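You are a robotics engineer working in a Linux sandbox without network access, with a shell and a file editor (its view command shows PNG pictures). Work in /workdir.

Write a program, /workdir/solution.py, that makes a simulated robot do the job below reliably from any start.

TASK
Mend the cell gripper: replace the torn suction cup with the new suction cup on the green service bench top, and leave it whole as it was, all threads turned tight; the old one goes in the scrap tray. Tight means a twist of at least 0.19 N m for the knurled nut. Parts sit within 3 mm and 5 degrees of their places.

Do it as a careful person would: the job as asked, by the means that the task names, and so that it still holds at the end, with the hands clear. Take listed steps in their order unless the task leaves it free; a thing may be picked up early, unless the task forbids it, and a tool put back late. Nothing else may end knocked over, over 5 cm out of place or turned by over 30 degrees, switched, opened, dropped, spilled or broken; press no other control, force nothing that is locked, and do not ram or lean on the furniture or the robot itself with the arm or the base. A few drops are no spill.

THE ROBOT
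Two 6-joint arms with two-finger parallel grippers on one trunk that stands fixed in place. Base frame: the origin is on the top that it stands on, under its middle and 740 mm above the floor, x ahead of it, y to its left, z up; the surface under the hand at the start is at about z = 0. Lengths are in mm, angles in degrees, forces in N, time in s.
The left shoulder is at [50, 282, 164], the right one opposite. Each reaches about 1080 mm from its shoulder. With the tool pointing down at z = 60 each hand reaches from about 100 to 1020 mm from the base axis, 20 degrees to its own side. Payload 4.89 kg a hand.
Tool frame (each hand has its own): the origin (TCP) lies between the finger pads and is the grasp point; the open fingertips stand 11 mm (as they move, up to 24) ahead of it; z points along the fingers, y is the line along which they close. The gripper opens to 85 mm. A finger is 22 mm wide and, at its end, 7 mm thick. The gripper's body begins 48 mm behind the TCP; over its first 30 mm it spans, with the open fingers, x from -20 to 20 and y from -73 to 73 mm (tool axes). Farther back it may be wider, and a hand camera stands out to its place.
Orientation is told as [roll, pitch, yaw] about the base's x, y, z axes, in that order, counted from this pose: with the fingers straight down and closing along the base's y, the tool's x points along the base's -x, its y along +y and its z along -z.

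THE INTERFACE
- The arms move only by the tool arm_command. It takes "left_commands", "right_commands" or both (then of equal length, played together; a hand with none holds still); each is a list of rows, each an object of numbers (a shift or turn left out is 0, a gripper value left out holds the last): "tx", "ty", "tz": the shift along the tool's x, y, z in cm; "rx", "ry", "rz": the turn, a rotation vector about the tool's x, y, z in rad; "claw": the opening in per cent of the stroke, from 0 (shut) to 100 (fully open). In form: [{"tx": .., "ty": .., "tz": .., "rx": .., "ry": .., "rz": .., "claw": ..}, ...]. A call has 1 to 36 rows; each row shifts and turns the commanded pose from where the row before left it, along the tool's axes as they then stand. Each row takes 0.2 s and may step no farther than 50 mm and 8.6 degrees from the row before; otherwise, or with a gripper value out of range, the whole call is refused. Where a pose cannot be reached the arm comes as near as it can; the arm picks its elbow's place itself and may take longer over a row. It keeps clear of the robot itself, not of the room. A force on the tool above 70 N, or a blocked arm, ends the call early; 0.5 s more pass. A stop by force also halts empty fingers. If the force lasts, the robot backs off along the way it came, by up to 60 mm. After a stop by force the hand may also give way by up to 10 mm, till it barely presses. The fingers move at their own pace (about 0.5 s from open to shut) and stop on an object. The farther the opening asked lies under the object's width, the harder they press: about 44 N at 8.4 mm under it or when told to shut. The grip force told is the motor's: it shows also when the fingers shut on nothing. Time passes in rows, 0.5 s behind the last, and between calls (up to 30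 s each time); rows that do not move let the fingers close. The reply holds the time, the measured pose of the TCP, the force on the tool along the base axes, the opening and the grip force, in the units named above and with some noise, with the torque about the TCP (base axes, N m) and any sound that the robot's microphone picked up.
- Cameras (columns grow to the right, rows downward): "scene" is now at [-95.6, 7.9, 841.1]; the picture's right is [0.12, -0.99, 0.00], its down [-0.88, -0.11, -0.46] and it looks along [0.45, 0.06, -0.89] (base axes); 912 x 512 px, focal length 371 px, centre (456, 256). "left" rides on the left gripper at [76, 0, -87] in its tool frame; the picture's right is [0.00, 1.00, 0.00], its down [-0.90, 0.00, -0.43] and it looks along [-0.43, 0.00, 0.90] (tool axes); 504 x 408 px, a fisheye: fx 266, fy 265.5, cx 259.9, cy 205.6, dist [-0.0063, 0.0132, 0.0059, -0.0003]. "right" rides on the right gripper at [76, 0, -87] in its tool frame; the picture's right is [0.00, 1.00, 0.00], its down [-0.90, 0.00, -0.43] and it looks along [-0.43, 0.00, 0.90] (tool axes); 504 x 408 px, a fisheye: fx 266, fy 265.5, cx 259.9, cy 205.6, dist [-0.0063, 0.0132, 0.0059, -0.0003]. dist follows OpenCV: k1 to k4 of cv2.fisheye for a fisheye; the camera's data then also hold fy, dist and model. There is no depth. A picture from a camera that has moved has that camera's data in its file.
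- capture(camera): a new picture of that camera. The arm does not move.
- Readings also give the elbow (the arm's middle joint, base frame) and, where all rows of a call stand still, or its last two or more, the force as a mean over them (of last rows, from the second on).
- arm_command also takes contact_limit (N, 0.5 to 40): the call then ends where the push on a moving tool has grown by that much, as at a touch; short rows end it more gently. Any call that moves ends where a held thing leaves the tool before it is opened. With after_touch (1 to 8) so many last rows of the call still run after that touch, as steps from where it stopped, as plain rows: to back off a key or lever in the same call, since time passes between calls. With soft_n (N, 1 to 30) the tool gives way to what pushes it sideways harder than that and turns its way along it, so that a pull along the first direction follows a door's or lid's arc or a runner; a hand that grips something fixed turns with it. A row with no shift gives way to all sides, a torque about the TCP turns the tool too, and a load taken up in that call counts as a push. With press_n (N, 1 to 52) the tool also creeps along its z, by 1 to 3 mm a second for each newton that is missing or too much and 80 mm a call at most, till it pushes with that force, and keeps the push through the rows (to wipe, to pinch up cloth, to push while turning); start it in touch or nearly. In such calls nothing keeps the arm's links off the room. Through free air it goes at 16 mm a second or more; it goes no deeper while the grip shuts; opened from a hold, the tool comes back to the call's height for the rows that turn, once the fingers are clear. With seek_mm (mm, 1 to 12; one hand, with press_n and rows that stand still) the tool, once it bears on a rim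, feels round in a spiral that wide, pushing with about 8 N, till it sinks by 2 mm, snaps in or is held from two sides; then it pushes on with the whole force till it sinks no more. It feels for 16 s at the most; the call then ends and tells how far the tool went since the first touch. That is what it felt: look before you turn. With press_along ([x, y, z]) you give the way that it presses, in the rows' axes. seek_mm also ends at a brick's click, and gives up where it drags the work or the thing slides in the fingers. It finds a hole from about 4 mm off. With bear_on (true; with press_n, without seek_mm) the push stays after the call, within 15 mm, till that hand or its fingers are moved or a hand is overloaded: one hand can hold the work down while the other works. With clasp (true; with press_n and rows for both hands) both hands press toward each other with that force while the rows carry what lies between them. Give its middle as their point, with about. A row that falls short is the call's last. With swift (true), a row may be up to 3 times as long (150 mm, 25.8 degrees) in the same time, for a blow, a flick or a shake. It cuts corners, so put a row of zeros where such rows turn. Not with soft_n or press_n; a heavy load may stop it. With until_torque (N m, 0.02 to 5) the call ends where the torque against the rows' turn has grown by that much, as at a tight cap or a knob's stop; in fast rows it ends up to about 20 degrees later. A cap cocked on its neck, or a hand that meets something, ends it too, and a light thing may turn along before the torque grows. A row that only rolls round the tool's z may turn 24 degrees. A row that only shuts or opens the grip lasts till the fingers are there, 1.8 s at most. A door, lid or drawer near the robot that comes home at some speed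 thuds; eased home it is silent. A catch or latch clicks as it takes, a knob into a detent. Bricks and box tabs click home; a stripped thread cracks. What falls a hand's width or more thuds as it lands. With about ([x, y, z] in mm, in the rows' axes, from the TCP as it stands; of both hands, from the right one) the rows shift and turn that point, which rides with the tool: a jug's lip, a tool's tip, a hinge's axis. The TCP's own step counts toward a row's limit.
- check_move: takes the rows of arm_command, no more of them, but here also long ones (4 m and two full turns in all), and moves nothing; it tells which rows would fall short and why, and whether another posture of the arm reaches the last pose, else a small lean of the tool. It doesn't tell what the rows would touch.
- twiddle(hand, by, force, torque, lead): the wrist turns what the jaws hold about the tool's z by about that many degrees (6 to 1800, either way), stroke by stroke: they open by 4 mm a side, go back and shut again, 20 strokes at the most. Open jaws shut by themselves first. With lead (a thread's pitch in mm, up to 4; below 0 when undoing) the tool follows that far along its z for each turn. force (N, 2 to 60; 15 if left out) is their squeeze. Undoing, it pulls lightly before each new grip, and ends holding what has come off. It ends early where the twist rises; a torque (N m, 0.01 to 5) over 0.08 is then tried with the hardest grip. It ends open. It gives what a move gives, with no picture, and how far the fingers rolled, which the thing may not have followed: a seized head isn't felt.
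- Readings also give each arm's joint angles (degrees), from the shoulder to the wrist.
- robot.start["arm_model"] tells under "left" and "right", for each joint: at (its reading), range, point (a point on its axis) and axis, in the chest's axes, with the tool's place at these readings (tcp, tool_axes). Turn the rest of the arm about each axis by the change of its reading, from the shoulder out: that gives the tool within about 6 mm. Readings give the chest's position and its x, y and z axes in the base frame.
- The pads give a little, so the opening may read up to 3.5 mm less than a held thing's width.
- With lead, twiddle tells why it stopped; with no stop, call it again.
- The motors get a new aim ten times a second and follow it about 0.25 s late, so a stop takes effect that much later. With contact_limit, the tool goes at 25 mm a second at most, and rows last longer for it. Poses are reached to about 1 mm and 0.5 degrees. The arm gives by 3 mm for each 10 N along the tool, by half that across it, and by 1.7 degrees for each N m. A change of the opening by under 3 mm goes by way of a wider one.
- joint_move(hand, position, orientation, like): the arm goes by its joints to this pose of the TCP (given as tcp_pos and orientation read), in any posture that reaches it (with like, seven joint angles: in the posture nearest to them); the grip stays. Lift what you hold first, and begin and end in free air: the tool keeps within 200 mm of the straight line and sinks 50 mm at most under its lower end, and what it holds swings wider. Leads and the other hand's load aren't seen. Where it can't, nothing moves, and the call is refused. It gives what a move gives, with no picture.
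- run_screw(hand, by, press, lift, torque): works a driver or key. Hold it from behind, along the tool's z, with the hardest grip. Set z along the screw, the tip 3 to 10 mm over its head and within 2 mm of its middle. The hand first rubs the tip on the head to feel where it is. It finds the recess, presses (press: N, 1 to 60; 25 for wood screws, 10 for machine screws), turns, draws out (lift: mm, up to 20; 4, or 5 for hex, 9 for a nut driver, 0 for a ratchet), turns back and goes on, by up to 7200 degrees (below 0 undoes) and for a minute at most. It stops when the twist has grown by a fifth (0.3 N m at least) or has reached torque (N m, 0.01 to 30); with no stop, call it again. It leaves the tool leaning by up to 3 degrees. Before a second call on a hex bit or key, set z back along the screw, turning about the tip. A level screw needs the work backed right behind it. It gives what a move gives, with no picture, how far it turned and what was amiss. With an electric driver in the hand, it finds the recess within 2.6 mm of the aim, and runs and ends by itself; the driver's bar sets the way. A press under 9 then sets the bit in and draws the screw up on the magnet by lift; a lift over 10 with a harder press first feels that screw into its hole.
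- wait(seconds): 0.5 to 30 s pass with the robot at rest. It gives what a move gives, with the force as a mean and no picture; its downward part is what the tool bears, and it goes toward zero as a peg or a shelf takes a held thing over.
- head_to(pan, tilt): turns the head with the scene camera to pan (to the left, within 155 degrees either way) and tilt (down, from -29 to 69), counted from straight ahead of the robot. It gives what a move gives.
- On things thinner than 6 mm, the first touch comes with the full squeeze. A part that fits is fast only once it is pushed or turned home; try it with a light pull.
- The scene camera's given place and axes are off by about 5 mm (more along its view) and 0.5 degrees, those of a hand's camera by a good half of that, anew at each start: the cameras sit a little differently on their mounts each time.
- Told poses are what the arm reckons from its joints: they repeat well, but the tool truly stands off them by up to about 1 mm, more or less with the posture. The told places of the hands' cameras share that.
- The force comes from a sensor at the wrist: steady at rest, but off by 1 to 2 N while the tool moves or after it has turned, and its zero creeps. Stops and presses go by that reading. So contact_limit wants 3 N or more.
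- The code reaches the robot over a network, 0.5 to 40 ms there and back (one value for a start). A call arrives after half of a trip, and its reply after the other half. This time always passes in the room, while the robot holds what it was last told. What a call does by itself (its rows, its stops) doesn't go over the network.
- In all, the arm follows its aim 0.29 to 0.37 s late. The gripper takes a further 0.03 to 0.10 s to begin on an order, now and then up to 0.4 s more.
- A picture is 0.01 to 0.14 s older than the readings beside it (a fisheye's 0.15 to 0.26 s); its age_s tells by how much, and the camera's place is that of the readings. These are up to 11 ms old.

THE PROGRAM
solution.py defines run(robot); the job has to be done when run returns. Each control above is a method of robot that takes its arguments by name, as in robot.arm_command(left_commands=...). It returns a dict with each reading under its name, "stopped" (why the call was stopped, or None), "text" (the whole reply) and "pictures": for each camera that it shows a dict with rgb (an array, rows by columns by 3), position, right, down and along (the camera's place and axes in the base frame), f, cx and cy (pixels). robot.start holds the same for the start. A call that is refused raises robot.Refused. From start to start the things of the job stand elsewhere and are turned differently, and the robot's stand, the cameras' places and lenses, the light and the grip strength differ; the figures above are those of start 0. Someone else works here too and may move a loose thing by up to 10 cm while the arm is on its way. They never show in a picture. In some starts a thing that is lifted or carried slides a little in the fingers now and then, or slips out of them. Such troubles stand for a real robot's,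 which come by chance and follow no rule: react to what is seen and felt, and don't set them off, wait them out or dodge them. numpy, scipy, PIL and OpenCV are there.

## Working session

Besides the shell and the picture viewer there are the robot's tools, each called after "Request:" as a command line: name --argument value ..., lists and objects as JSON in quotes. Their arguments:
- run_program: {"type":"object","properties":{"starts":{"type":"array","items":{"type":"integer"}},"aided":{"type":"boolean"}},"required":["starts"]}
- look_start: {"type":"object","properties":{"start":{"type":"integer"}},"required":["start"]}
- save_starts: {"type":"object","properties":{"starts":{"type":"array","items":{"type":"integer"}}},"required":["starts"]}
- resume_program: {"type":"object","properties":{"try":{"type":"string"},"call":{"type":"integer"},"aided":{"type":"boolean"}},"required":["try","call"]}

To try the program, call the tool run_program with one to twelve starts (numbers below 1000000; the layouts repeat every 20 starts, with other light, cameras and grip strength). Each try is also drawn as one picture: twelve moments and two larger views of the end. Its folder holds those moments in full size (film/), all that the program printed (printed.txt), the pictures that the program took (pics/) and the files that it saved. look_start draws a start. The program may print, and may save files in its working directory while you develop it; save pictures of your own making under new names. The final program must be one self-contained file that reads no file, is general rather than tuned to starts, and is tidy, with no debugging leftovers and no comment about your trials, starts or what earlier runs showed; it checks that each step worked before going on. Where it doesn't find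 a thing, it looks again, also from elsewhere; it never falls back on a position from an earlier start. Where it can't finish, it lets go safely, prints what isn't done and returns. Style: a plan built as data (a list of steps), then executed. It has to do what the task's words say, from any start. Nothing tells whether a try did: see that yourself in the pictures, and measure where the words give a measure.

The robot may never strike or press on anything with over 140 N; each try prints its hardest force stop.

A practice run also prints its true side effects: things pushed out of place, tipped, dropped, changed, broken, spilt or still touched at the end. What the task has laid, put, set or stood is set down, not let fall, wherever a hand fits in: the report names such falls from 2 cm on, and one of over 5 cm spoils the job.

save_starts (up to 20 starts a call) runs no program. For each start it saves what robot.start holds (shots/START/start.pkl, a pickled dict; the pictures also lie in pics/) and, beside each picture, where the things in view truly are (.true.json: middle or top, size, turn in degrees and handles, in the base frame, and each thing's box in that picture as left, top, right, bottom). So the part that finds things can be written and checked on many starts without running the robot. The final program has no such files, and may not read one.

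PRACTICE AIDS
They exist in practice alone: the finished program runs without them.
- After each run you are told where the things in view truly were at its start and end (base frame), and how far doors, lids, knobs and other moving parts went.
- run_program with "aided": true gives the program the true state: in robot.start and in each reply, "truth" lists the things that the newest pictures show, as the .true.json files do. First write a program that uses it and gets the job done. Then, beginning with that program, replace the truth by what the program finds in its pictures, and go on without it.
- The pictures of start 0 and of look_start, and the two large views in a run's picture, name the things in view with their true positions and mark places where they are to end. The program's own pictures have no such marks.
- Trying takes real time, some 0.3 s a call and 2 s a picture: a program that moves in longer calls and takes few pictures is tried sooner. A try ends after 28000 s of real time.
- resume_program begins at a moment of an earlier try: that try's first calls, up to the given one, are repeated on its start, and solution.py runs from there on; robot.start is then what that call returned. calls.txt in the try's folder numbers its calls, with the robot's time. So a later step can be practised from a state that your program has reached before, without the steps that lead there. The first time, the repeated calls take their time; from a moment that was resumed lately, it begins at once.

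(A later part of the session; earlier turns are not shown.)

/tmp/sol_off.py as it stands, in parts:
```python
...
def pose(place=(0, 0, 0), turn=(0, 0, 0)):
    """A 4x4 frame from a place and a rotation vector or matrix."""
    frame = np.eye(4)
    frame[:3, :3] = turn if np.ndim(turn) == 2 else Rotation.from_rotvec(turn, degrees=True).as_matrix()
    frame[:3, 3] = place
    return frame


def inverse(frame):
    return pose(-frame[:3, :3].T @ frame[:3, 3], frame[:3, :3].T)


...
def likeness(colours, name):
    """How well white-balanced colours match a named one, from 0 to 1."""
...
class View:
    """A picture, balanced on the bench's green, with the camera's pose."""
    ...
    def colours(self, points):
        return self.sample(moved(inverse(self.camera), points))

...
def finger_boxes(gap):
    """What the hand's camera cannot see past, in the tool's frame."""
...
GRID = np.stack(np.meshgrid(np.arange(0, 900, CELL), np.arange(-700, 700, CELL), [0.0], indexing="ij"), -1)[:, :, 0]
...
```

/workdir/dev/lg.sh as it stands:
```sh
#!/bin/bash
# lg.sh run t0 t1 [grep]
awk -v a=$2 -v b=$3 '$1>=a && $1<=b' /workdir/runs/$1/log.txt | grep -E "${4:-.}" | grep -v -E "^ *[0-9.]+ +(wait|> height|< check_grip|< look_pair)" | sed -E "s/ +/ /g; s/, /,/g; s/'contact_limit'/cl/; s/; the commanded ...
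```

```bash
cd /workdir && W=260 dev/lg.sh 062_start716 700 860 | grep -v -E ' fit | spot' | sed -E 's/suct [^;]*; //; s/; knur.*//' | head -90; echo; W=200 dev/lg.sh 061_start907 460 720 'look_pair|drag|point_at|!! pick|< spot|stopped|heard|GRIP' | head -60
```

```text
 721.7 SAVED 536 seat plate
 721.7 > seat . plate
 721.7 > pick . plate
 721.7 > locate . plate
 721.7 > look_pair . [701.4 -6.8 16.5] 160 .
 723.5 a 4 [686.9,-7.2,190.1] [-0.6,-35.0,0.0] [-0.3,0.1,-0.7] [-0.02,-0.1,-0.01] 39.6 0.1 
 724.5 a 1 [687.0,-7.1,189.9] [-0.6,-34.9,0.0] [-0.1,0.2,-0.7] [-0.02,-0.08,-0.01] 85.1 0.1 
 725.7 a 2 [611.8,-7.9,189.5] [-0.7,-35.1,0.1] [0.0,-0.3,-0.4] [0.04,-0.04,0.03] 85.1 0.0 
 727.3 a 5 [612.6,-8.0,190.1] [0.3,-0.1,0.9] [2.0,-1.5,-1.2] [0.22,0.27,0.01] 85.1 0.0 
 729.7 a 8 [612.5,-8.1,189.7] [-0.3,0.1,177.6] [-1.0,-1.3,-0.8] [0.08,-0.2,-0.03] 85.1 0.1 
 730.5 a 1 [612.2,24.2,190.2] [0.3,-0.2,-179.9] [-1.0,-1.6,-0.8] [0.1,-0.23,-0.02] 85.1 0.1 
 731.4 a 1 [612.6,23.3,159.6] [-0.2,0.0,-179.9] [-1.0,-1.7,-0.7] [0.12,-0.21,0.0] 85.1 0.0 
 732.4 PIC v001 reta [703,-8,16] t90 y-91.0
 733.5 a 2 [611.9,-57.3,160.1] [-0.4,0.0,-179.9] [-0.9,-1.6,-1.2] [0.1,-0.2,-0.02] 85.1 0.1 
 734.5 PIC v002 reta [703,-8,16] t90 y-91.0
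 734.5 < locate [2]
 734.5 > nudge . plate [676.2 -7.3 18.1] [33. -0.2 21. ]
 734.5 > point_at . plate [676.2 -7.3 18.1] [33. -0.2 21. ]
 736.8 a 1 [611.8,-57.1,160.0] [-0.2,0.0,179.9] [-1.0,-1.3,-1.1] [0.04,-0.21,-0.02] 0.0 33.5 
 737.6 a 1 [612.4,-57.4,190.5] [-0.2,0.1,179.9] [-1.1,-1.5,-0.7] [0.11,-0.22,-0.03] 0.0 33.7 
 739.0 a 4 [612.5,-57.3,190.3] [0.0,-0.1,-96.3] [-0.2,-1.6,-1.1] [0.14,-0.09,-0.02] 0.0 34.2 
 740.1 a 2 [676.5,-6.9,189.9] [-0.1,-0.1,-90.7] [-0.1,-1.6,-0.8] [0.15,-0.07,-0.02] 0.0 33.7 
 740.9 a 1 [675.7,-7.4,163.7] [0.2,0.5,-90.2] [-0.2,-1.6,-1.1] [0.14,-0.07,-0.01] 0.0 33.6 
 746.4 a 7 {cl: 10} [676.2,-7.5,42.7] [-0.1,0.0,-90.2] [0.1,0.4,-0.1] [-0.05,0.01,0.0] 0.0 34.1 
 749.1 a 20 {cl: 6.0} [689.0,-7.7,51.4] [0.1,0.0,-90.2] [-0.3,-0.2,0.2] [0.03,-0.01,0.0] 0.0 34.2 ["stopped in row 11 : touch
 750.1 a 2 {cl: 6.0} [685.1,-7.4,48.8] [0.0,0.0,-90.2] [0.0,-0.3,0.4] [0.03,0.03,-0.01] 0.0 33.5 
 750.1 > locate . plate
 750.1 > look_pair . [701.9 -7.5 19. ] 160 .
 751.5 a 4 [684.4,-7.5,189.7] [0.0,0.0,-90.2] [-0.1,-0.3,0.1] [0.03,-0.01,-0.01] 0.0 33.7 
 753.0 a 1 [677.2,-8.1,184.3] [-0.6,-0.2,-90.1] [-23.3,1.2,-8.9] [-0.14,-0.19,0.29] 81.2 0.2 
 753.9 a 1 [676.9,-7.9,186.9] [-1.2,-0.1,-90.2] [-22.9,-0.3,-13.9] [-0.08,0.18,0.17] 80.7 0.2 
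 755.0 a 2 [619.9,-6.7,194.3] [0.0,-0.2,-90.4] [0.1,-0.2,0.2] [0.04,0.01,-0.01] 84.9 0.1 
 756.1 a 2 [675.8,-8.1,186.6] [-1.0,-0.3,-89.9] [-6.3,0.8,-0.2] [-0.07,-0.26,0.1] 84.4 0.2 
 756.1 !! look_pair Setback('the arm did not get to its aim')
 756.1 !! locate Setback('the arm did not get to its aim')
 756.1 !! nudge Setback('the arm did not get to its aim')
 756.1 !! pick Setback('the arm did not get to its aim')
 756.1 !! seat Setback('the arm did not get to its aim')
 756.1 SAVED 561 seat plate
 756.1 > seat . plate
 756.1 > pick . plate
 756.1 > locate . plate
 756.1 > look_pair . [701.9 -7.5 19. ] 160 .
 757.3 a 2 [613.1,-7.3,187.1] [-1.0,-0.2,-90.0] [0.0,0.0,0.0] [0.01,0.0,-0.01] 84.9 0.0 
 758.9 a 5 [613.0,-7.4,186.5] [0.2,-1.3,177.4] [-1.3,-0.2,0.0] [0.0,-0.21,0.01] 84.9 0.1 
 759.8 a 1 [613.3,22.5,190.4] [0.0,0.1,-179.8] [-0.9,0.1,-0.1] [-0.04,-0.17,0.0] 84.9 0.0 
 760.6 a 1 [612.4,22.8,159.7] [-0.1,0.1,-179.8] [-0.7,0.0,0.3] [-0.05,-0.12,0.01] 84.9 0.0 
 761.6 PIC v003 reta [703,-8,16] t90 y-91.0
 762.8 a 2 [612.9,-57.1,160.1] [-0.1,0.0,179.7] [-0.7,0.2,-0.2] [-0.08,-0.13,0.0] 84.9 0.0 
 763.8 PIC v004 reta [703,-8,16] t90 y-91.0
 763.8 < locate [2]
 763.8 > nudge . plate [676.2 -7.7 18.6] [33. -0.1 21. ]
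 763.8 > point_at . plate [676.2 -7.7 18.6] [33. -0.1 21. ]
 765.9 a 1 [612.8,-57.0,159.9] [-0.1,0.0,179.7] [-0.8,0.1,-0.3] [-0.07,-0.13,0.0] 0.0 33.9 
 766.8 a 1 [612.8,-56.9,190.7] [0.0,0.0,179.7] [-0.9,-0.2,-0.2] [-0.03,-0.14,0.0] 0.0 33.6 
 768.2 a 4 [612.8,-56.8,190.6] [0.1,-0.1,-95.8] [-0.1,0.0,-0.1] [-0.02,-0.02,-0.01] 0.0 33.6 
 769.3 a 2 [676.9,-7.0,190.0] [-0.2,-0.1,-90.3] [0.3,0.0,0.0] [0.0,0.04,0.0] 0.0 33.6 
 770.2 a 1 [676.0,-8.4,163.5] [-0.2,-0.1,-90.4] [0.1,0.0,0.6] [-0.02,0.01,0.02] 0.0 33.4 
 775.6 a 7 {cl: 10} [676.7,-8.0,43.3] [0.0,0.4,-89.9] [-0.1,-0.1,0.1] [0.02,-0.01,-0.03] 0.0 33.6 
 778.3 a 20 {cl: 6.0} [689.1,-7.8,51.7] [0.2,0.4,-89.9] [-0.2,0.5,-0.2] [-0.06,-0.02,0.01] 0.0 33.7 ["stopped in row 11 : touch
 779.4 a 2 {cl: 6.0} [684.6,-7.3,49.6] [0.0,0.4,-89.9] [0.0,-0.4,0.2] [0.05,0.04,-0.01] 0.0 33.1 
 779.4 > locate . plate
 779.4 > look_pair . [701.8 -7.8 19.6] 160 .
 780.8 a 4 [684.0,-6.9,189.2] [0.0,0.4,-89.9] [0.1,-0.2,0.1] [0.05,0.03,-0.01] 0.0 33.6 
 782.2 a 1 [677.4,-7.5,184.0] [-0.2,0.2,-89.8] [-22.5,2.0,-8.0] [-0.05,-0.23,0.34] 82.1 0.0 
 783.2 a 1 [677.3,-7.8,188.3] [-0.5,0.1,-89.9] [-23.0,1.8,-11.2] [-0.15,-0.05,0.3] 81.7 0.1 
 784.2 a 2 [618.3,-6.7,194.9] [0.3,0.1,-90.0] [0.2,-0.3,0.3] [0.06,0.04,-0.02] 85.1 0.1 
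 785.2 a 2 [675.9,-7.9,187.6] [-0.4,0.0,-89.8] [-9.3,1.0,0.1] [0.03,-0.36,0.12] 84.4 0.0 
 785.2 !! look_pair Setback('the arm did not get to its aim')
 785.2 !! locate Setback('the arm did not get to its aim')
 785.2 !! nudge Setback('the arm did not get to its aim')
 785.2 !! pick Setback('the arm did not get to its aim')
 785.2 !! seat Setback('the arm did not get to its aim')
 785.2 SAVED 583 seat plate
 785.2 > seat . plate
 785.2 > pick . plate
 785.2 > locate . plate
 785.2 > look_pair . [701.8 -7.8 19.6] 160 .
 786.4 a 2 [613.7,-7.8,188.3] [-0.4,0.0,-90.0] [-0.2,-0.3,0.1] [0.06,-0.02,-0.01] 85.1 0.1 
 788.1 a 5 [613.8,-7.9,188.2] [-0.2,-0.8,177.8] [-1.1,-0.4,0.2] [0.02,-0.16,-0.02] 85.1 0.2 
 788.9 a 1 [613.3,22.3,190.0] [0.1,0.3,-179.9] [-0.7,-0.4,-0.2] [0.02,-0.13,-0.02] 85.1 0.1 
 789.7 a 1 [612.9,22.9,160.4] [-0.1,0.0,-180.0] [-1.0,-0.4,0.4] [0.02,-0.16,0.0] 85.1 0.1 
 790.8 PIC v005 reta [702,-8,16] t90 y-91.0
 791.8 a 2 [612.6,-57.7,159.7] [-0.2,0.0,180.0] [-0.9,-0.3,-0.1] [-0.01,-0.15,-0.01] 85.1 0.0 
 792.8 PIC v006 reta [702,-8,16] t90 y-91.0
 792.8 < locate [2]
 792.8 > drag_clear . plate
 792.8 > point_at . plate [686.9 -10.5 52.4] [-1. 0. 0.] 25
 795.4 a 1 [612.6,-57.5,159.6] [0.0,0.0,-180.0] [-1.0,0.1,0.0] [-0.05,-0.16,-0.01] 0.0 32.8 
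 796.2 a 1 [612.9,-57.3,189.9] [0.0,0.1,-180.0] [-0.8,-0.6,0.0] [0.05,-0.15,-0.01] 0.0 33.5 

 469.9 > look_pair . [407.5 -52.3 10. ] 160 .
 475.9 > look_pair . [407.5 -52.3 10. ] 160 .
 483.5 < spot <[577.6 -54.7 23.6] tilt 174.6 yaw 1.1>
 483.5 > look_pair . [576.8 -54.1 13.6] 160 .
 483.5 > look_pair . [157.6 20.9 0. ] 290 [315 360 405]
 495.2 < spot <[237. 10. 156.1] tilt 100.1 yaw 88.8>
 495.2 > look_pair . [227.1 10.2 154.3] 160 .
 501.9 > look_pair . [227.1 10.2 154.3] 160 .
 510.2 > look_pair . [227.1 10.2 154.3] 160 .
 520.4 > look_pair . [377.6 20.9 0. ] 290 [135 180 225]
 527.3 < spot <[207.5 433.7 3.8] tilt 34.1 yaw 92.8>
 527.3 > look_pair . [202.1 432. 12.1] 160 .
 527.3 > look_pair . [267.6 130.9 0. ] 290 [225 270 315]
 535.4 > look_pair . [267.6 -89.1 0. ] 290 [405 450 495]
 544.7 > look_pair . [197.6 20.9 0. ] 160 [315 360 405]
 550.3 > look_pair . [337.6 20.9 0. ] 160 [135 180 225]
 559.1 > look_pair . [420. 330. 0.] 290 .
 566.9 < spot <[254.2 514.5 70.5] tilt 172.9 yaw 16.2>
 566.9 > look_pair . [254.3 513.3 60.6] 160 .
 566.9 > look_pair . [ 420. -200. 0.] 290 .
 575.9 < spot <[ 551.6 -510.6 0.9] tilt 41.1 yaw -48.2>
 575.9 > look_pair . [ 555.5 -505.3 8.5] 160 .
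 575.9 !! pick Setback('the nut is nowhere to be seen')
 575.9 > look_pair . [407.5 -52.3 10. ] 160 .
 584.4 > look_pair . [407.5 -52.3 10. ] 160 .
 591.9 < spot <[577.9 -55.1 22.2] tilt 174.1 yaw 0.3>
 591.9 > look_pair . [577.4 -54.2 12.3] 160 .
 591.9 > look_pair . [157.6 20.9 0. ] 290 [315 360 405]
 601.7 > look_pair . [377.6 20.9 0. ] 290 [135 180 225]
 609.4 < spot <[578.6 -55.1 0. ] tilt 0.0 yaw -67.6>
 609.4 > look_pair . [578.6 -55.1 10. ] 160 .
 617.5 < spot <[578.5 -54.2 0. ] tilt 0.0 yaw -65.3>
 633.1 !! pick Setback('the nut is no longer where it was seen')
 633.1 > look_pair . [578.5 -54.2 10. ] 160 .
 646.4 < spot <[578.5 -54.1 0. ] tilt 0.0 yaw -66.3>
 667.9 GRIP <[ 6.1 0. 28.9] tilt 144.8 yaw -118.5>
 688.7 GRIP <[ 6.1 0. 28.9] tilt 144.8 yaw -118.5>
 693.6 a 7 {cl: 6.0} [496.8,-42.4,27.0] [-0.2,-35.4,-54.2] [0.2,-0.2,1.2] [0.0,-0.01,0.0] 25.5 37.5 ["stopped in row 6 : touch
 696.6 > look_pair . [504. -52. 10.] 160 .
 709.1 < spot <[503.6 -52.2 -0. ] tilt 0.0 yaw 177.4>
```

```bash
cd /workdir && cat src/[a-e]_*.py > /tmp/sol_off.py && cat > dev/edge.py <<'E'
import sys, json, glob, pickle; sys.path.insert(0,'/tmp')
from sol_off import *
from PIL import Image
np.set_printoptions(suppress=True, precision=0, linewidth=200)
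CX={}
for d in glob.glob('/workdir/shots/*'):
    for f in glob.glob(d+'/**/*.true.json',recursive=True):
        t=json.load(open(f)); t=t if isinstance(t,list) else next(v for v in t.values() if isinstance(v,list))
        for o in t:
            if o['name'].startswith(('knurled','retain')): CX[int(d.split('/')[-1])%20]=o.get('centre',o.get('middle'))[0]
C=pose((76,0,-87), Rotation.from_matrix(np.array([[0,1,0],[-.903,0,-.43],[-.43,0,.903]]).T).as_matrix())
def load(f):
    p=json.load(open(f[:-3]+'json')); p['rgb']=np.array(Image.open(f).convert('RGB')); v=View(p)
    if 'left' in f: v.tool=v.told@inverse(C); v.screens=[(v.tool,finger_boxes(85))]
    return v
out={}
for d in sorted(glob.glob('/workdir/runs/0[45][124]_start[458]*')):
    n=int(d.split('start')[-1])
    if n%20 not in CX: continue
    views=[load(d+'/pics/000_scene.png')]+[load(f) for f in sorted(glob.glob(d+'/pics/*_left.png'))[1:8]]
    if len(views)<8: continue
    out[d[-12:]]=(CX[n%20]+330,np.array([v.sees(GRID) for v in views]),np.array([v.colours(GRID) for v in views],np.float16))
pickle.dump(out,open('/tmp/edge.pkl','wb')); print(len(out),CX)
E
python3 dev/edge.py; cat > dev/edge2.py <<'E'
import sys, pickle; sys.path.insert(0,'/tmp')
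from sol_off import *
np.set_printoptions(suppress=True, precision=0, linewidth=200)
def hull(green):
    labels, _ = ndimage.label(ndimage.binary_opening(green, iterations=3))
    top = (labels == np.bincount(labels[labels > 0]).argmax()).astype(np.uint8)
    return cv2.fillConvexPoly(np.zeros_like(top), cv2.convexHull(cv2.findNonZero(top)), 1)
def err(top,w):
    return np.array([4*(np.flatnonzero(top[:,(y+700)//4]).max()+1)-w for y in (-250,-100,50,200,350)]).astype(int)
for k,(w,sees,col) in pickle.load(open('/tmp/edge.pkl','rb')).items():
    col=col.astype(np.float32); g=sees&(likeness(col,'green')>.5)
    old=np.any([ndimage.binary_opening(x) for x in g],0)
    vote=old&(g.sum(0)>0.7*sees.sum(0))
    print(k,w,err(hull(old),w),err(hull(vote),w), [int(err(hull(x),w)[2]) if hull(x)[:,187].any() else None for x in g], round(hull(vote).sum()/hull(old).sum(),2))
E
python3 dev/edge2.py
```

```text
Traceback (most recent call last):
  File "/workdir/dev/edge.py", line 20, in <module>
    views=[load(d+'/pics/000_scene.png')]+[load(f) for f in sorted(glob.glob(d+'/pics/*_left.png'))[1:8]]
           ~~~~^^^^^^^^^^^^^^^^^^^^^^^^^
  File "/workdir/dev/edge.py", line 13, in load
    p=json.load(open(f[:-3]+'json')); p['rgb']=np.array(Image.open(f).convert('RGB')); v=View(p)
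                ~~~~^^^^^^^^^^^^^^^
FileNotFoundError: [Errno 2] No such file or directory: '/workdir/runs/044_start527/pics/000_scene.json'
Traceback (most recent call last):
  File "/workdir/dev/edge2.py", line 10, in <module>
    for k,(w,sees,col) in pickle.load(open('/tmp/edge.pkl','rb')).items():
                                      ~~~~^^^^^^^^^^^^^^^^^^^^^^
FileNotFoundError: [Errno 2] No such file or directory: '/tmp/edge.pkl'
```

```bash
cd /workdir && sed -i "s/    if n%20 not in CX: continue/    if n%20 not in CX or not glob.glob(d+'\/pics\/000_scene.json'): continue/" dev/edge.py && python3 dev/edge.py && python3 dev/edge2.py
```

```text
34 {3: 318.0, 8: 418.0, 5: 368.0, 17: 318.0, 9: 418.0, 2: 268.0, 11: 418.0, 13: 368.0, 6: 318.0, 14: 318.0, 19: 318.0, 7: 268.0, 0: 368.0, 10: 418.0, 18: 368.0, 15: 268.0, 12: 268.0, 16: 418.0, 4: 368.0, 1: 318.0}Traceback (most recent call last):
  File "/workdir/dev/edge2.py", line 14, in <module>
    print(k,w,err(hull(old),w),err(hull(vote),w), [int(err(hull(x),w)[2]) if hull(x)[:,187].any() else None for x in g], round(hull(vote).sum()/hull(old).sum(),2))
                                                       ~~~^^^^^^^^^^^
  File "/workdir/dev/edge2.py", line 9, in err
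    return np.array([4*(np.flatnonzero(top[:,(y+700)//4]).max()+1)-w for y in (-250,-100,50,200,350)]).astype(int)
                        ~~~~~~~~~~~~~~~~~~~~~~~~~~~~~~~~~~~~~^^
    return umr_maximum(a, axis, None, out, keepdims, initial, where)
ValueError: zero-size array to reduction operation maximum which has no identity
```

```bash
cd /workdir && sed -i "s/\.max()+1)-w/.max(initial=0)+1)-w/" dev/edge2.py && python3 dev/edge2.py
```

```text
041_start400 698.0 [2 6 6 6 6] [2 2 2 2 2] [2, -2, -346, -54, -346, -174, -2, -2] 0.96
041_start401 648.0 [8 8 8 8 8] [8 8 8 4 4] [8, 0, -352, -56, -336, -168, 0, 4] 0.93
041_start402 598.0 [10 10 10 10 10] [10 10 10  6  6] [10, 6, 6, -38, -42, -158, 6, 2] 0.93
041_start403 648.0 [ 8 12 12 12 12] [ 8  8  8 12 12] [12, 4, -4, -44, -336, -164, 4, 4] 0.93
041_start404 698.0 [18 18 14 14 10] [18 18 14 14 10] [14, 2, -358, -50, -354, -170, 2, 2] 0.96
041_start405 698.0 [14 14 14 14 14] [10 10 10 10  6] [10, 10, 6, -54, -362, -166, 6, 6] 0.95
041_start406 648.0 [8 8 8 8 8] [8 8 8 8 8] [8, 4, -352, -52, -348, -168, 4, 4] 0.93
041_start407 598.0 [2 6 6 6 6] [-2  2  2 -2 -6] [-6, 2, -2, -50, -26, -166, 2, 2] 0.93
041_start408 748.0 [4 4 4 4 4] [4 4 4 4 4] [4, 0, -340, -52, -340, -168, 4, 0] 0.94
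041_start409 748.0 [ 8  8 12 12 12] [4 8 8 8 8] [8, 8, -340, -48, -344, -168, 4, 4] 0.95
041_start410 748.0 [8 8 8 8 8] [8 8 4 4 4] [4, 0, -344, -52, -344, -172, 0, 0] 0.97
041_start411 748.0 [4 8 8 8 8] [0 4 4 4 0] [0, 4, -320, -52, -336, -168, 8, 4] 0.96
042_start412 598.0 [10 10 10 10 10] [10 10 10 10 10] [10, 10, -6, -38, -30, -154, 10, 10] 0.93
042_start413 698.0 [-2  2  6  6  6] [-6 -2 -2  2  2] [2, -2, 6, -62, -342, -178, -2, -2] 0.93
042_start414 648.0 [8 8 8 8 8] [8 8 8 8 8] [8, 4, -348, -52, -348, -364, 4, 0] 0.96
042_start415 598.0 [10 10  6  6  6] [10 10  6  6  2] [6, 2, 2, -50, -26, -166, 2, 2] 0.94
042_start416 748.0 [40 40 40 40 40] [36 36 40 40 40] [40, 8, 16, -204, -396, -176, 8, 8] 0.97
042_start417 648.0 [8 8 8 8 8] [ 0  4  4  0 -4] [-4, 8, 8, -52, -20, -168, 4, 4] 0.92
042_start418 698.0 [14 14 14 14 10] [6 6 6 6 6] [6, 6, 14, -58, -354, -174, 2, 2] 0.92
042_start419 648.0 [0 4 4 4 4] [ 0  0  0  0 -4] [-4, 0, 0, -52, -348, -168, 0, 0] 0.95
042_start520 698.0 [18 18 14 14 10] [18 18 14 14 10] [14, -6, -338, -58, -350, -174, -6, -6] 0.97
042_start521 648.0 [12 12 12 12  8] [4 4 4 4 4] [4, 4, -352, -48, -332, -168, 8, 4] 0.94
042_start522 598.0 [30 30 34 34 38] [30 30 30 34 34] [34, 6, 6, -42, -42, -158, 6, 6] 0.93
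042_start527 598.0 [10 10 10 10 10] [ 6  6 10 10 10] [10, 6, 6, -50, -22, -170, 2, 2] 0.96
054_start800 698.0 [10 10 10  6  6] [10 10 10  6  6] [10, -2, -342, -46, -14, -166, -2, -2] 0.97
054_start801 648.0 [24 24 24 24 24] [24 24 24 20 20] [24, -4, -352, -48, -40, -164, -4, -4] 0.96
054_start802 598.0 [18 18 18 14 10] [6 6 6 6 2] [2, 10, 18, -42, -46, -158, 6, 6] 0.88
054_start803 648.0 [16 16 16 16 16] [16 16 12  8  4] [16, -4, -4, -52, -336, -168, -4, -4] 0.92
054_start804 698.0 [22 22 22 22 22] [22 22 22 22 18] [22, 2, -358, -50, -14, -166, 2, 2] 0.96
054_start805 698.0 [6 6 6 6 6] [2 2 2 2 2] [2, 2, 2, -54, -358, -166, 2, 2] 0.93
054_start806 648.0 [4 8 8 8 8] [4 4 4 8 8] [8, 0, -348, -56, -360, -172, 0, 0] 0.95
054_start807 598.0 [ 6  6 10 10 10] [ 6  6  6  2 -2] [2, 6, -6, -46, -22, -166, 10, 6] 0.94
054_start808 748.0 [16 16 12 12 12] [16 12 12  8  4] [12, 0, 4, -56, -356, -224, 0, 0] 0.96
054_start809 748.0 [20 20 16 16 16] [8 8 8 8 8] [4, 12, -340, -68, -336, -216, 8, 8] 0.92
```

```bash
cd /workdir && sed -i '/^for k,(w/,$d' dev/edge2.py && cat >> dev/edge2.py <<'E'
for k,(w,sees,col) in pickle.load(open('/tmp/edge.pkl','rb')).items():
    col=col.astype(np.float32); r=[]; base=None
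    for least in (.13,.17,.19,.21):
        HUES['green']=(115,170,least)
        g=np.any([ndimage.binary_opening(x) for x in sees&(likeness(col,'green')>.5)],0); h=hull(g); e=err(h,w)
        if base is None: base=(h.sum(),g)
        zone=(GRID[...,0]>150)&(GRID[...,0]<w-30)&(abs(GRID[...,1])<300)
        r.append('%3d..%3d %.2f lost %4d |'%(e.min(),e.max(),h.sum()/base[0],(ndimage.binary_opening(~g)&base[1]&zone).sum()))
    print(k,w,*r)
E
python3 dev/edge2.py
```

```text
041_start400 698.0   2..  6 1.00 lost    0 |   2..  2 0.99 lost   51 |   2..  2 0.99 lost  138 |   2..  2 0.98 lost  271 |
041_start401 648.0   8..  8 1.00 lost    0 |   4..  8 0.99 lost   65 |   4..  8 0.98 lost  164 |   4..  4 0.96 lost  277 |
041_start402 598.0  10.. 10 1.00 lost    0 |   6.. 10 0.99 lost   78 |   6.. 10 0.98 lost  230 |   6..  6 0.97 lost  578 |
041_start403 648.0   8.. 12 1.00 lost    0 |   8.. 12 0.98 lost   45 |   8.. 12 0.97 lost   84 |   8..  8 0.94 lost  466 |
041_start404 698.0  10.. 18 1.00 lost    0 |  10.. 18 0.99 lost   41 |  10.. 18 0.99 lost  100 |  10.. 18 0.94 lost  691 |
041_start405 698.0  14.. 14 1.00 lost    0 |  10.. 14 0.99 lost   43 |  10.. 10 0.98 lost  132 |   6.. 10 0.98 lost  470 |
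041_start406 648.0   8..  8 1.00 lost    0 |   8..  8 0.99 lost   55 |   4..  8 0.98 lost  106 |   4..  4 0.96 lost  315 |
041_start407 598.0   2..  6 1.00 lost    0 |   2..  6 0.99 lost   43 |   2..  2 0.98 lost  102 |  -2..  2 0.98 lost  222 |
041_start408 748.0   4..  4 1.00 lost    0 |   4..  4 0.99 lost   59 |   4..  4 0.97 lost  152 |   0..  4 0.94 lost  941 |
041_start409 748.0   8.. 12 1.00 lost    0 |   8..  8 0.99 lost   56 |   4..  8 0.98 lost  107 |   4..  4 0.89 lost  731 |
041_start410 748.0   8..  8 1.00 lost    0 |   4..  8 0.99 lost   60 |   4..  8 0.99 lost  109 |   0..  8 0.96 lost  704 |
041_start411 748.0   4..  8 1.00 lost    0 |   4..  8 0.99 lost  101 |   0..  4 0.98 lost  207 |   0..  4 0.97 lost  690 |
042_start412 598.0  10.. 10 1.00 lost    0 |  10.. 10 0.99 lost   77 |   6..  6 0.97 lost  177 |   6..  6 0.97 lost  302 |
042_start413 698.0  -2..  6 1.00 lost    0 |  -2..  6 0.99 lost   65 |  -2..  6 0.99 lost  137 |  -2..  6 0.98 lost  378 |
042_start414 648.0   8..  8 1.00 lost    0 |   4..  8 0.99 lost   36 |   4..  8 0.98 lost  109 |   4..  4 0.97 lost  241 |
042_start415 598.0   6.. 10 1.00 lost    0 |   6.. 10 0.99 lost   84 |   2.. 10 0.99 lost  143 |   2.. 10 0.98 lost  283 |
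042_start416 748.0  40.. 40 1.00 lost    0 |  36.. 40 0.99 lost   41 |  36.. 36 0.99 lost  108 |  32.. 36 0.98 lost  274 |
042_start417 648.0   8..  8 1.00 lost    0 |   4..  8 0.99 lost   16 |   4..  8 0.99 lost   82 |   0..  4 0.98 lost  247 |
042_start418 698.0  10.. 14 1.00 lost    0 |  10.. 14 0.99 lost   35 |  10.. 14 0.99 lost  107 |   6.. 10 0.98 lost  350 |
042_start419 648.0   0..  4 1.00 lost    0 |   0..  4 1.00 lost   25 |   0..  0 0.99 lost   72 |   0..  0 0.99 lost  203 |
042_start520 698.0  10.. 18 1.00 lost    0 |  10.. 18 0.99 lost   19 |  10.. 18 0.99 lost   63 |  10.. 18 0.98 lost  181 |
042_start521 648.0   8.. 12 1.00 lost    0 |   8..  8 0.99 lost  119 |   8..  8 0.98 lost  182 |   4..  8 0.97 lost  333 |
042_start522 598.0  30.. 38 1.00 lost    0 |  30.. 34 0.97 lost   65 |  26.. 34 0.97 lost  134 |  26.. 34 0.96 lost  304 |
042_start527 598.0  10.. 10 1.00 lost    0 |  10.. 10 1.00 lost   53 |  10.. 10 0.99 lost  104 |   6..  6 0.98 lost  251 |
054_start800 698.0   6.. 10 1.00 lost    0 |   6..  6 0.99 lost   16 |   6..  6 0.99 lost   77 |   6..  6 0.97 lost  229 |
054_start801 648.0  24.. 24 1.00 lost    0 |  20.. 24 1.00 lost   67 |  20.. 24 0.99 lost  147 |  20.. 24 0.95 lost  374 |
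054_start802 598.0  10.. 18 1.00 lost    0 |  10.. 14 0.97 lost  107 |  10.. 14 0.96 lost  248 |   6.. 14 0.95 lost  594 |
054_start803 648.0  16.. 16 1.00 lost    0 |  12.. 16 1.00 lost   26 |  12.. 16 0.98 lost  138 |  12.. 12 0.97 lost  274 |
054_start804 698.0  22.. 22 1.00 lost    0 |  18.. 22 1.00 lost   36 |  18.. 18 0.99 lost   86 |  18.. 18 0.96 lost  361 |
054_start805 698.0   6..  6 1.00 lost    0 |   2..  6 0.98 lost   66 |  -2..  2 0.98 lost  172 |  -2..  2 0.95 lost 1207 |
054_start806 648.0   4..  8 1.00 lost    0 |   4..  8 0.99 lost   83 |   4..  8 0.99 lost  127 |   0..  4 0.97 lost  289 |
054_start807 598.0   6.. 10 1.00 lost    0 |   6.. 10 0.99 lost   19 |   6..  6 0.98 lost   53 |   6..  6 0.98 lost  167 |
054_start808 748.0  12.. 16 1.00 lost    0 |   8.. 16 0.99 lost   66 |   8.. 12 0.98 lost  125 |   4.. 12 0.96 lost  354 |
054_start809 748.0  16.. 20 1.00 lost    0 |  12.. 16 0.99 lost   79 |   8.. 12 0.97 lost  149 |   8.. 12 0.96 lost  285 |
```

```bash
cd /workdir; ls; ls runs | tail -15; wc -l src/*; cat dev/mk.sh; cat dev/rs.sh
```

```text
__pycache__
dev
pics
runs
shots
solution.py
src
start0
054_start808
054_start809
055_start805
056_start805
057_start805
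058_start901
058_start902
058_start903
058_start905
058_start907
058_start909
059_start907
060_start909
061_start907
062_start716
  312 src/a_vision.py
  113 src/b_parts.py
  280 src/c_hand.py
  795 src/d_job.py
 1500 total
#!/bin/bash
# mk.sh final | mk.sh [extra dev files]
cd /workdir; cat src/[a-e]_*.py > solution.py
if [ "$1" != final ]; then cat dev/hook.py "$@" >> solution.py; fi
python3 -m py_compile solution.py && wc -l solution.py
#!/bin/bash
# rs.sh run:call[:jobrun:jobcall] ...  : build for resume_program ; extra dev files in $EXTRA
cd /workdir; python3 - "$@" > /tmp/resume.py <<'PY'
import base64,zlib,sys
R={}
for a in sys.argv[1:]:
    a=a.split(':'); run,call=a[:2]; jr,jc=a[2:] or a
    t=[float(l.split()[1]) for l in open(f'runs/{run}/calls.txt') if l.split()[0]==call][0]
    R[t]=(int(call),base64.b64encode(zlib.compress(open(f'runs/{jr}/job{jc}.pkl','rb').read())))
print('RESUMES = %r' % R)
PY
dev/mk.sh /tmp/resume.py $EXTRA
```

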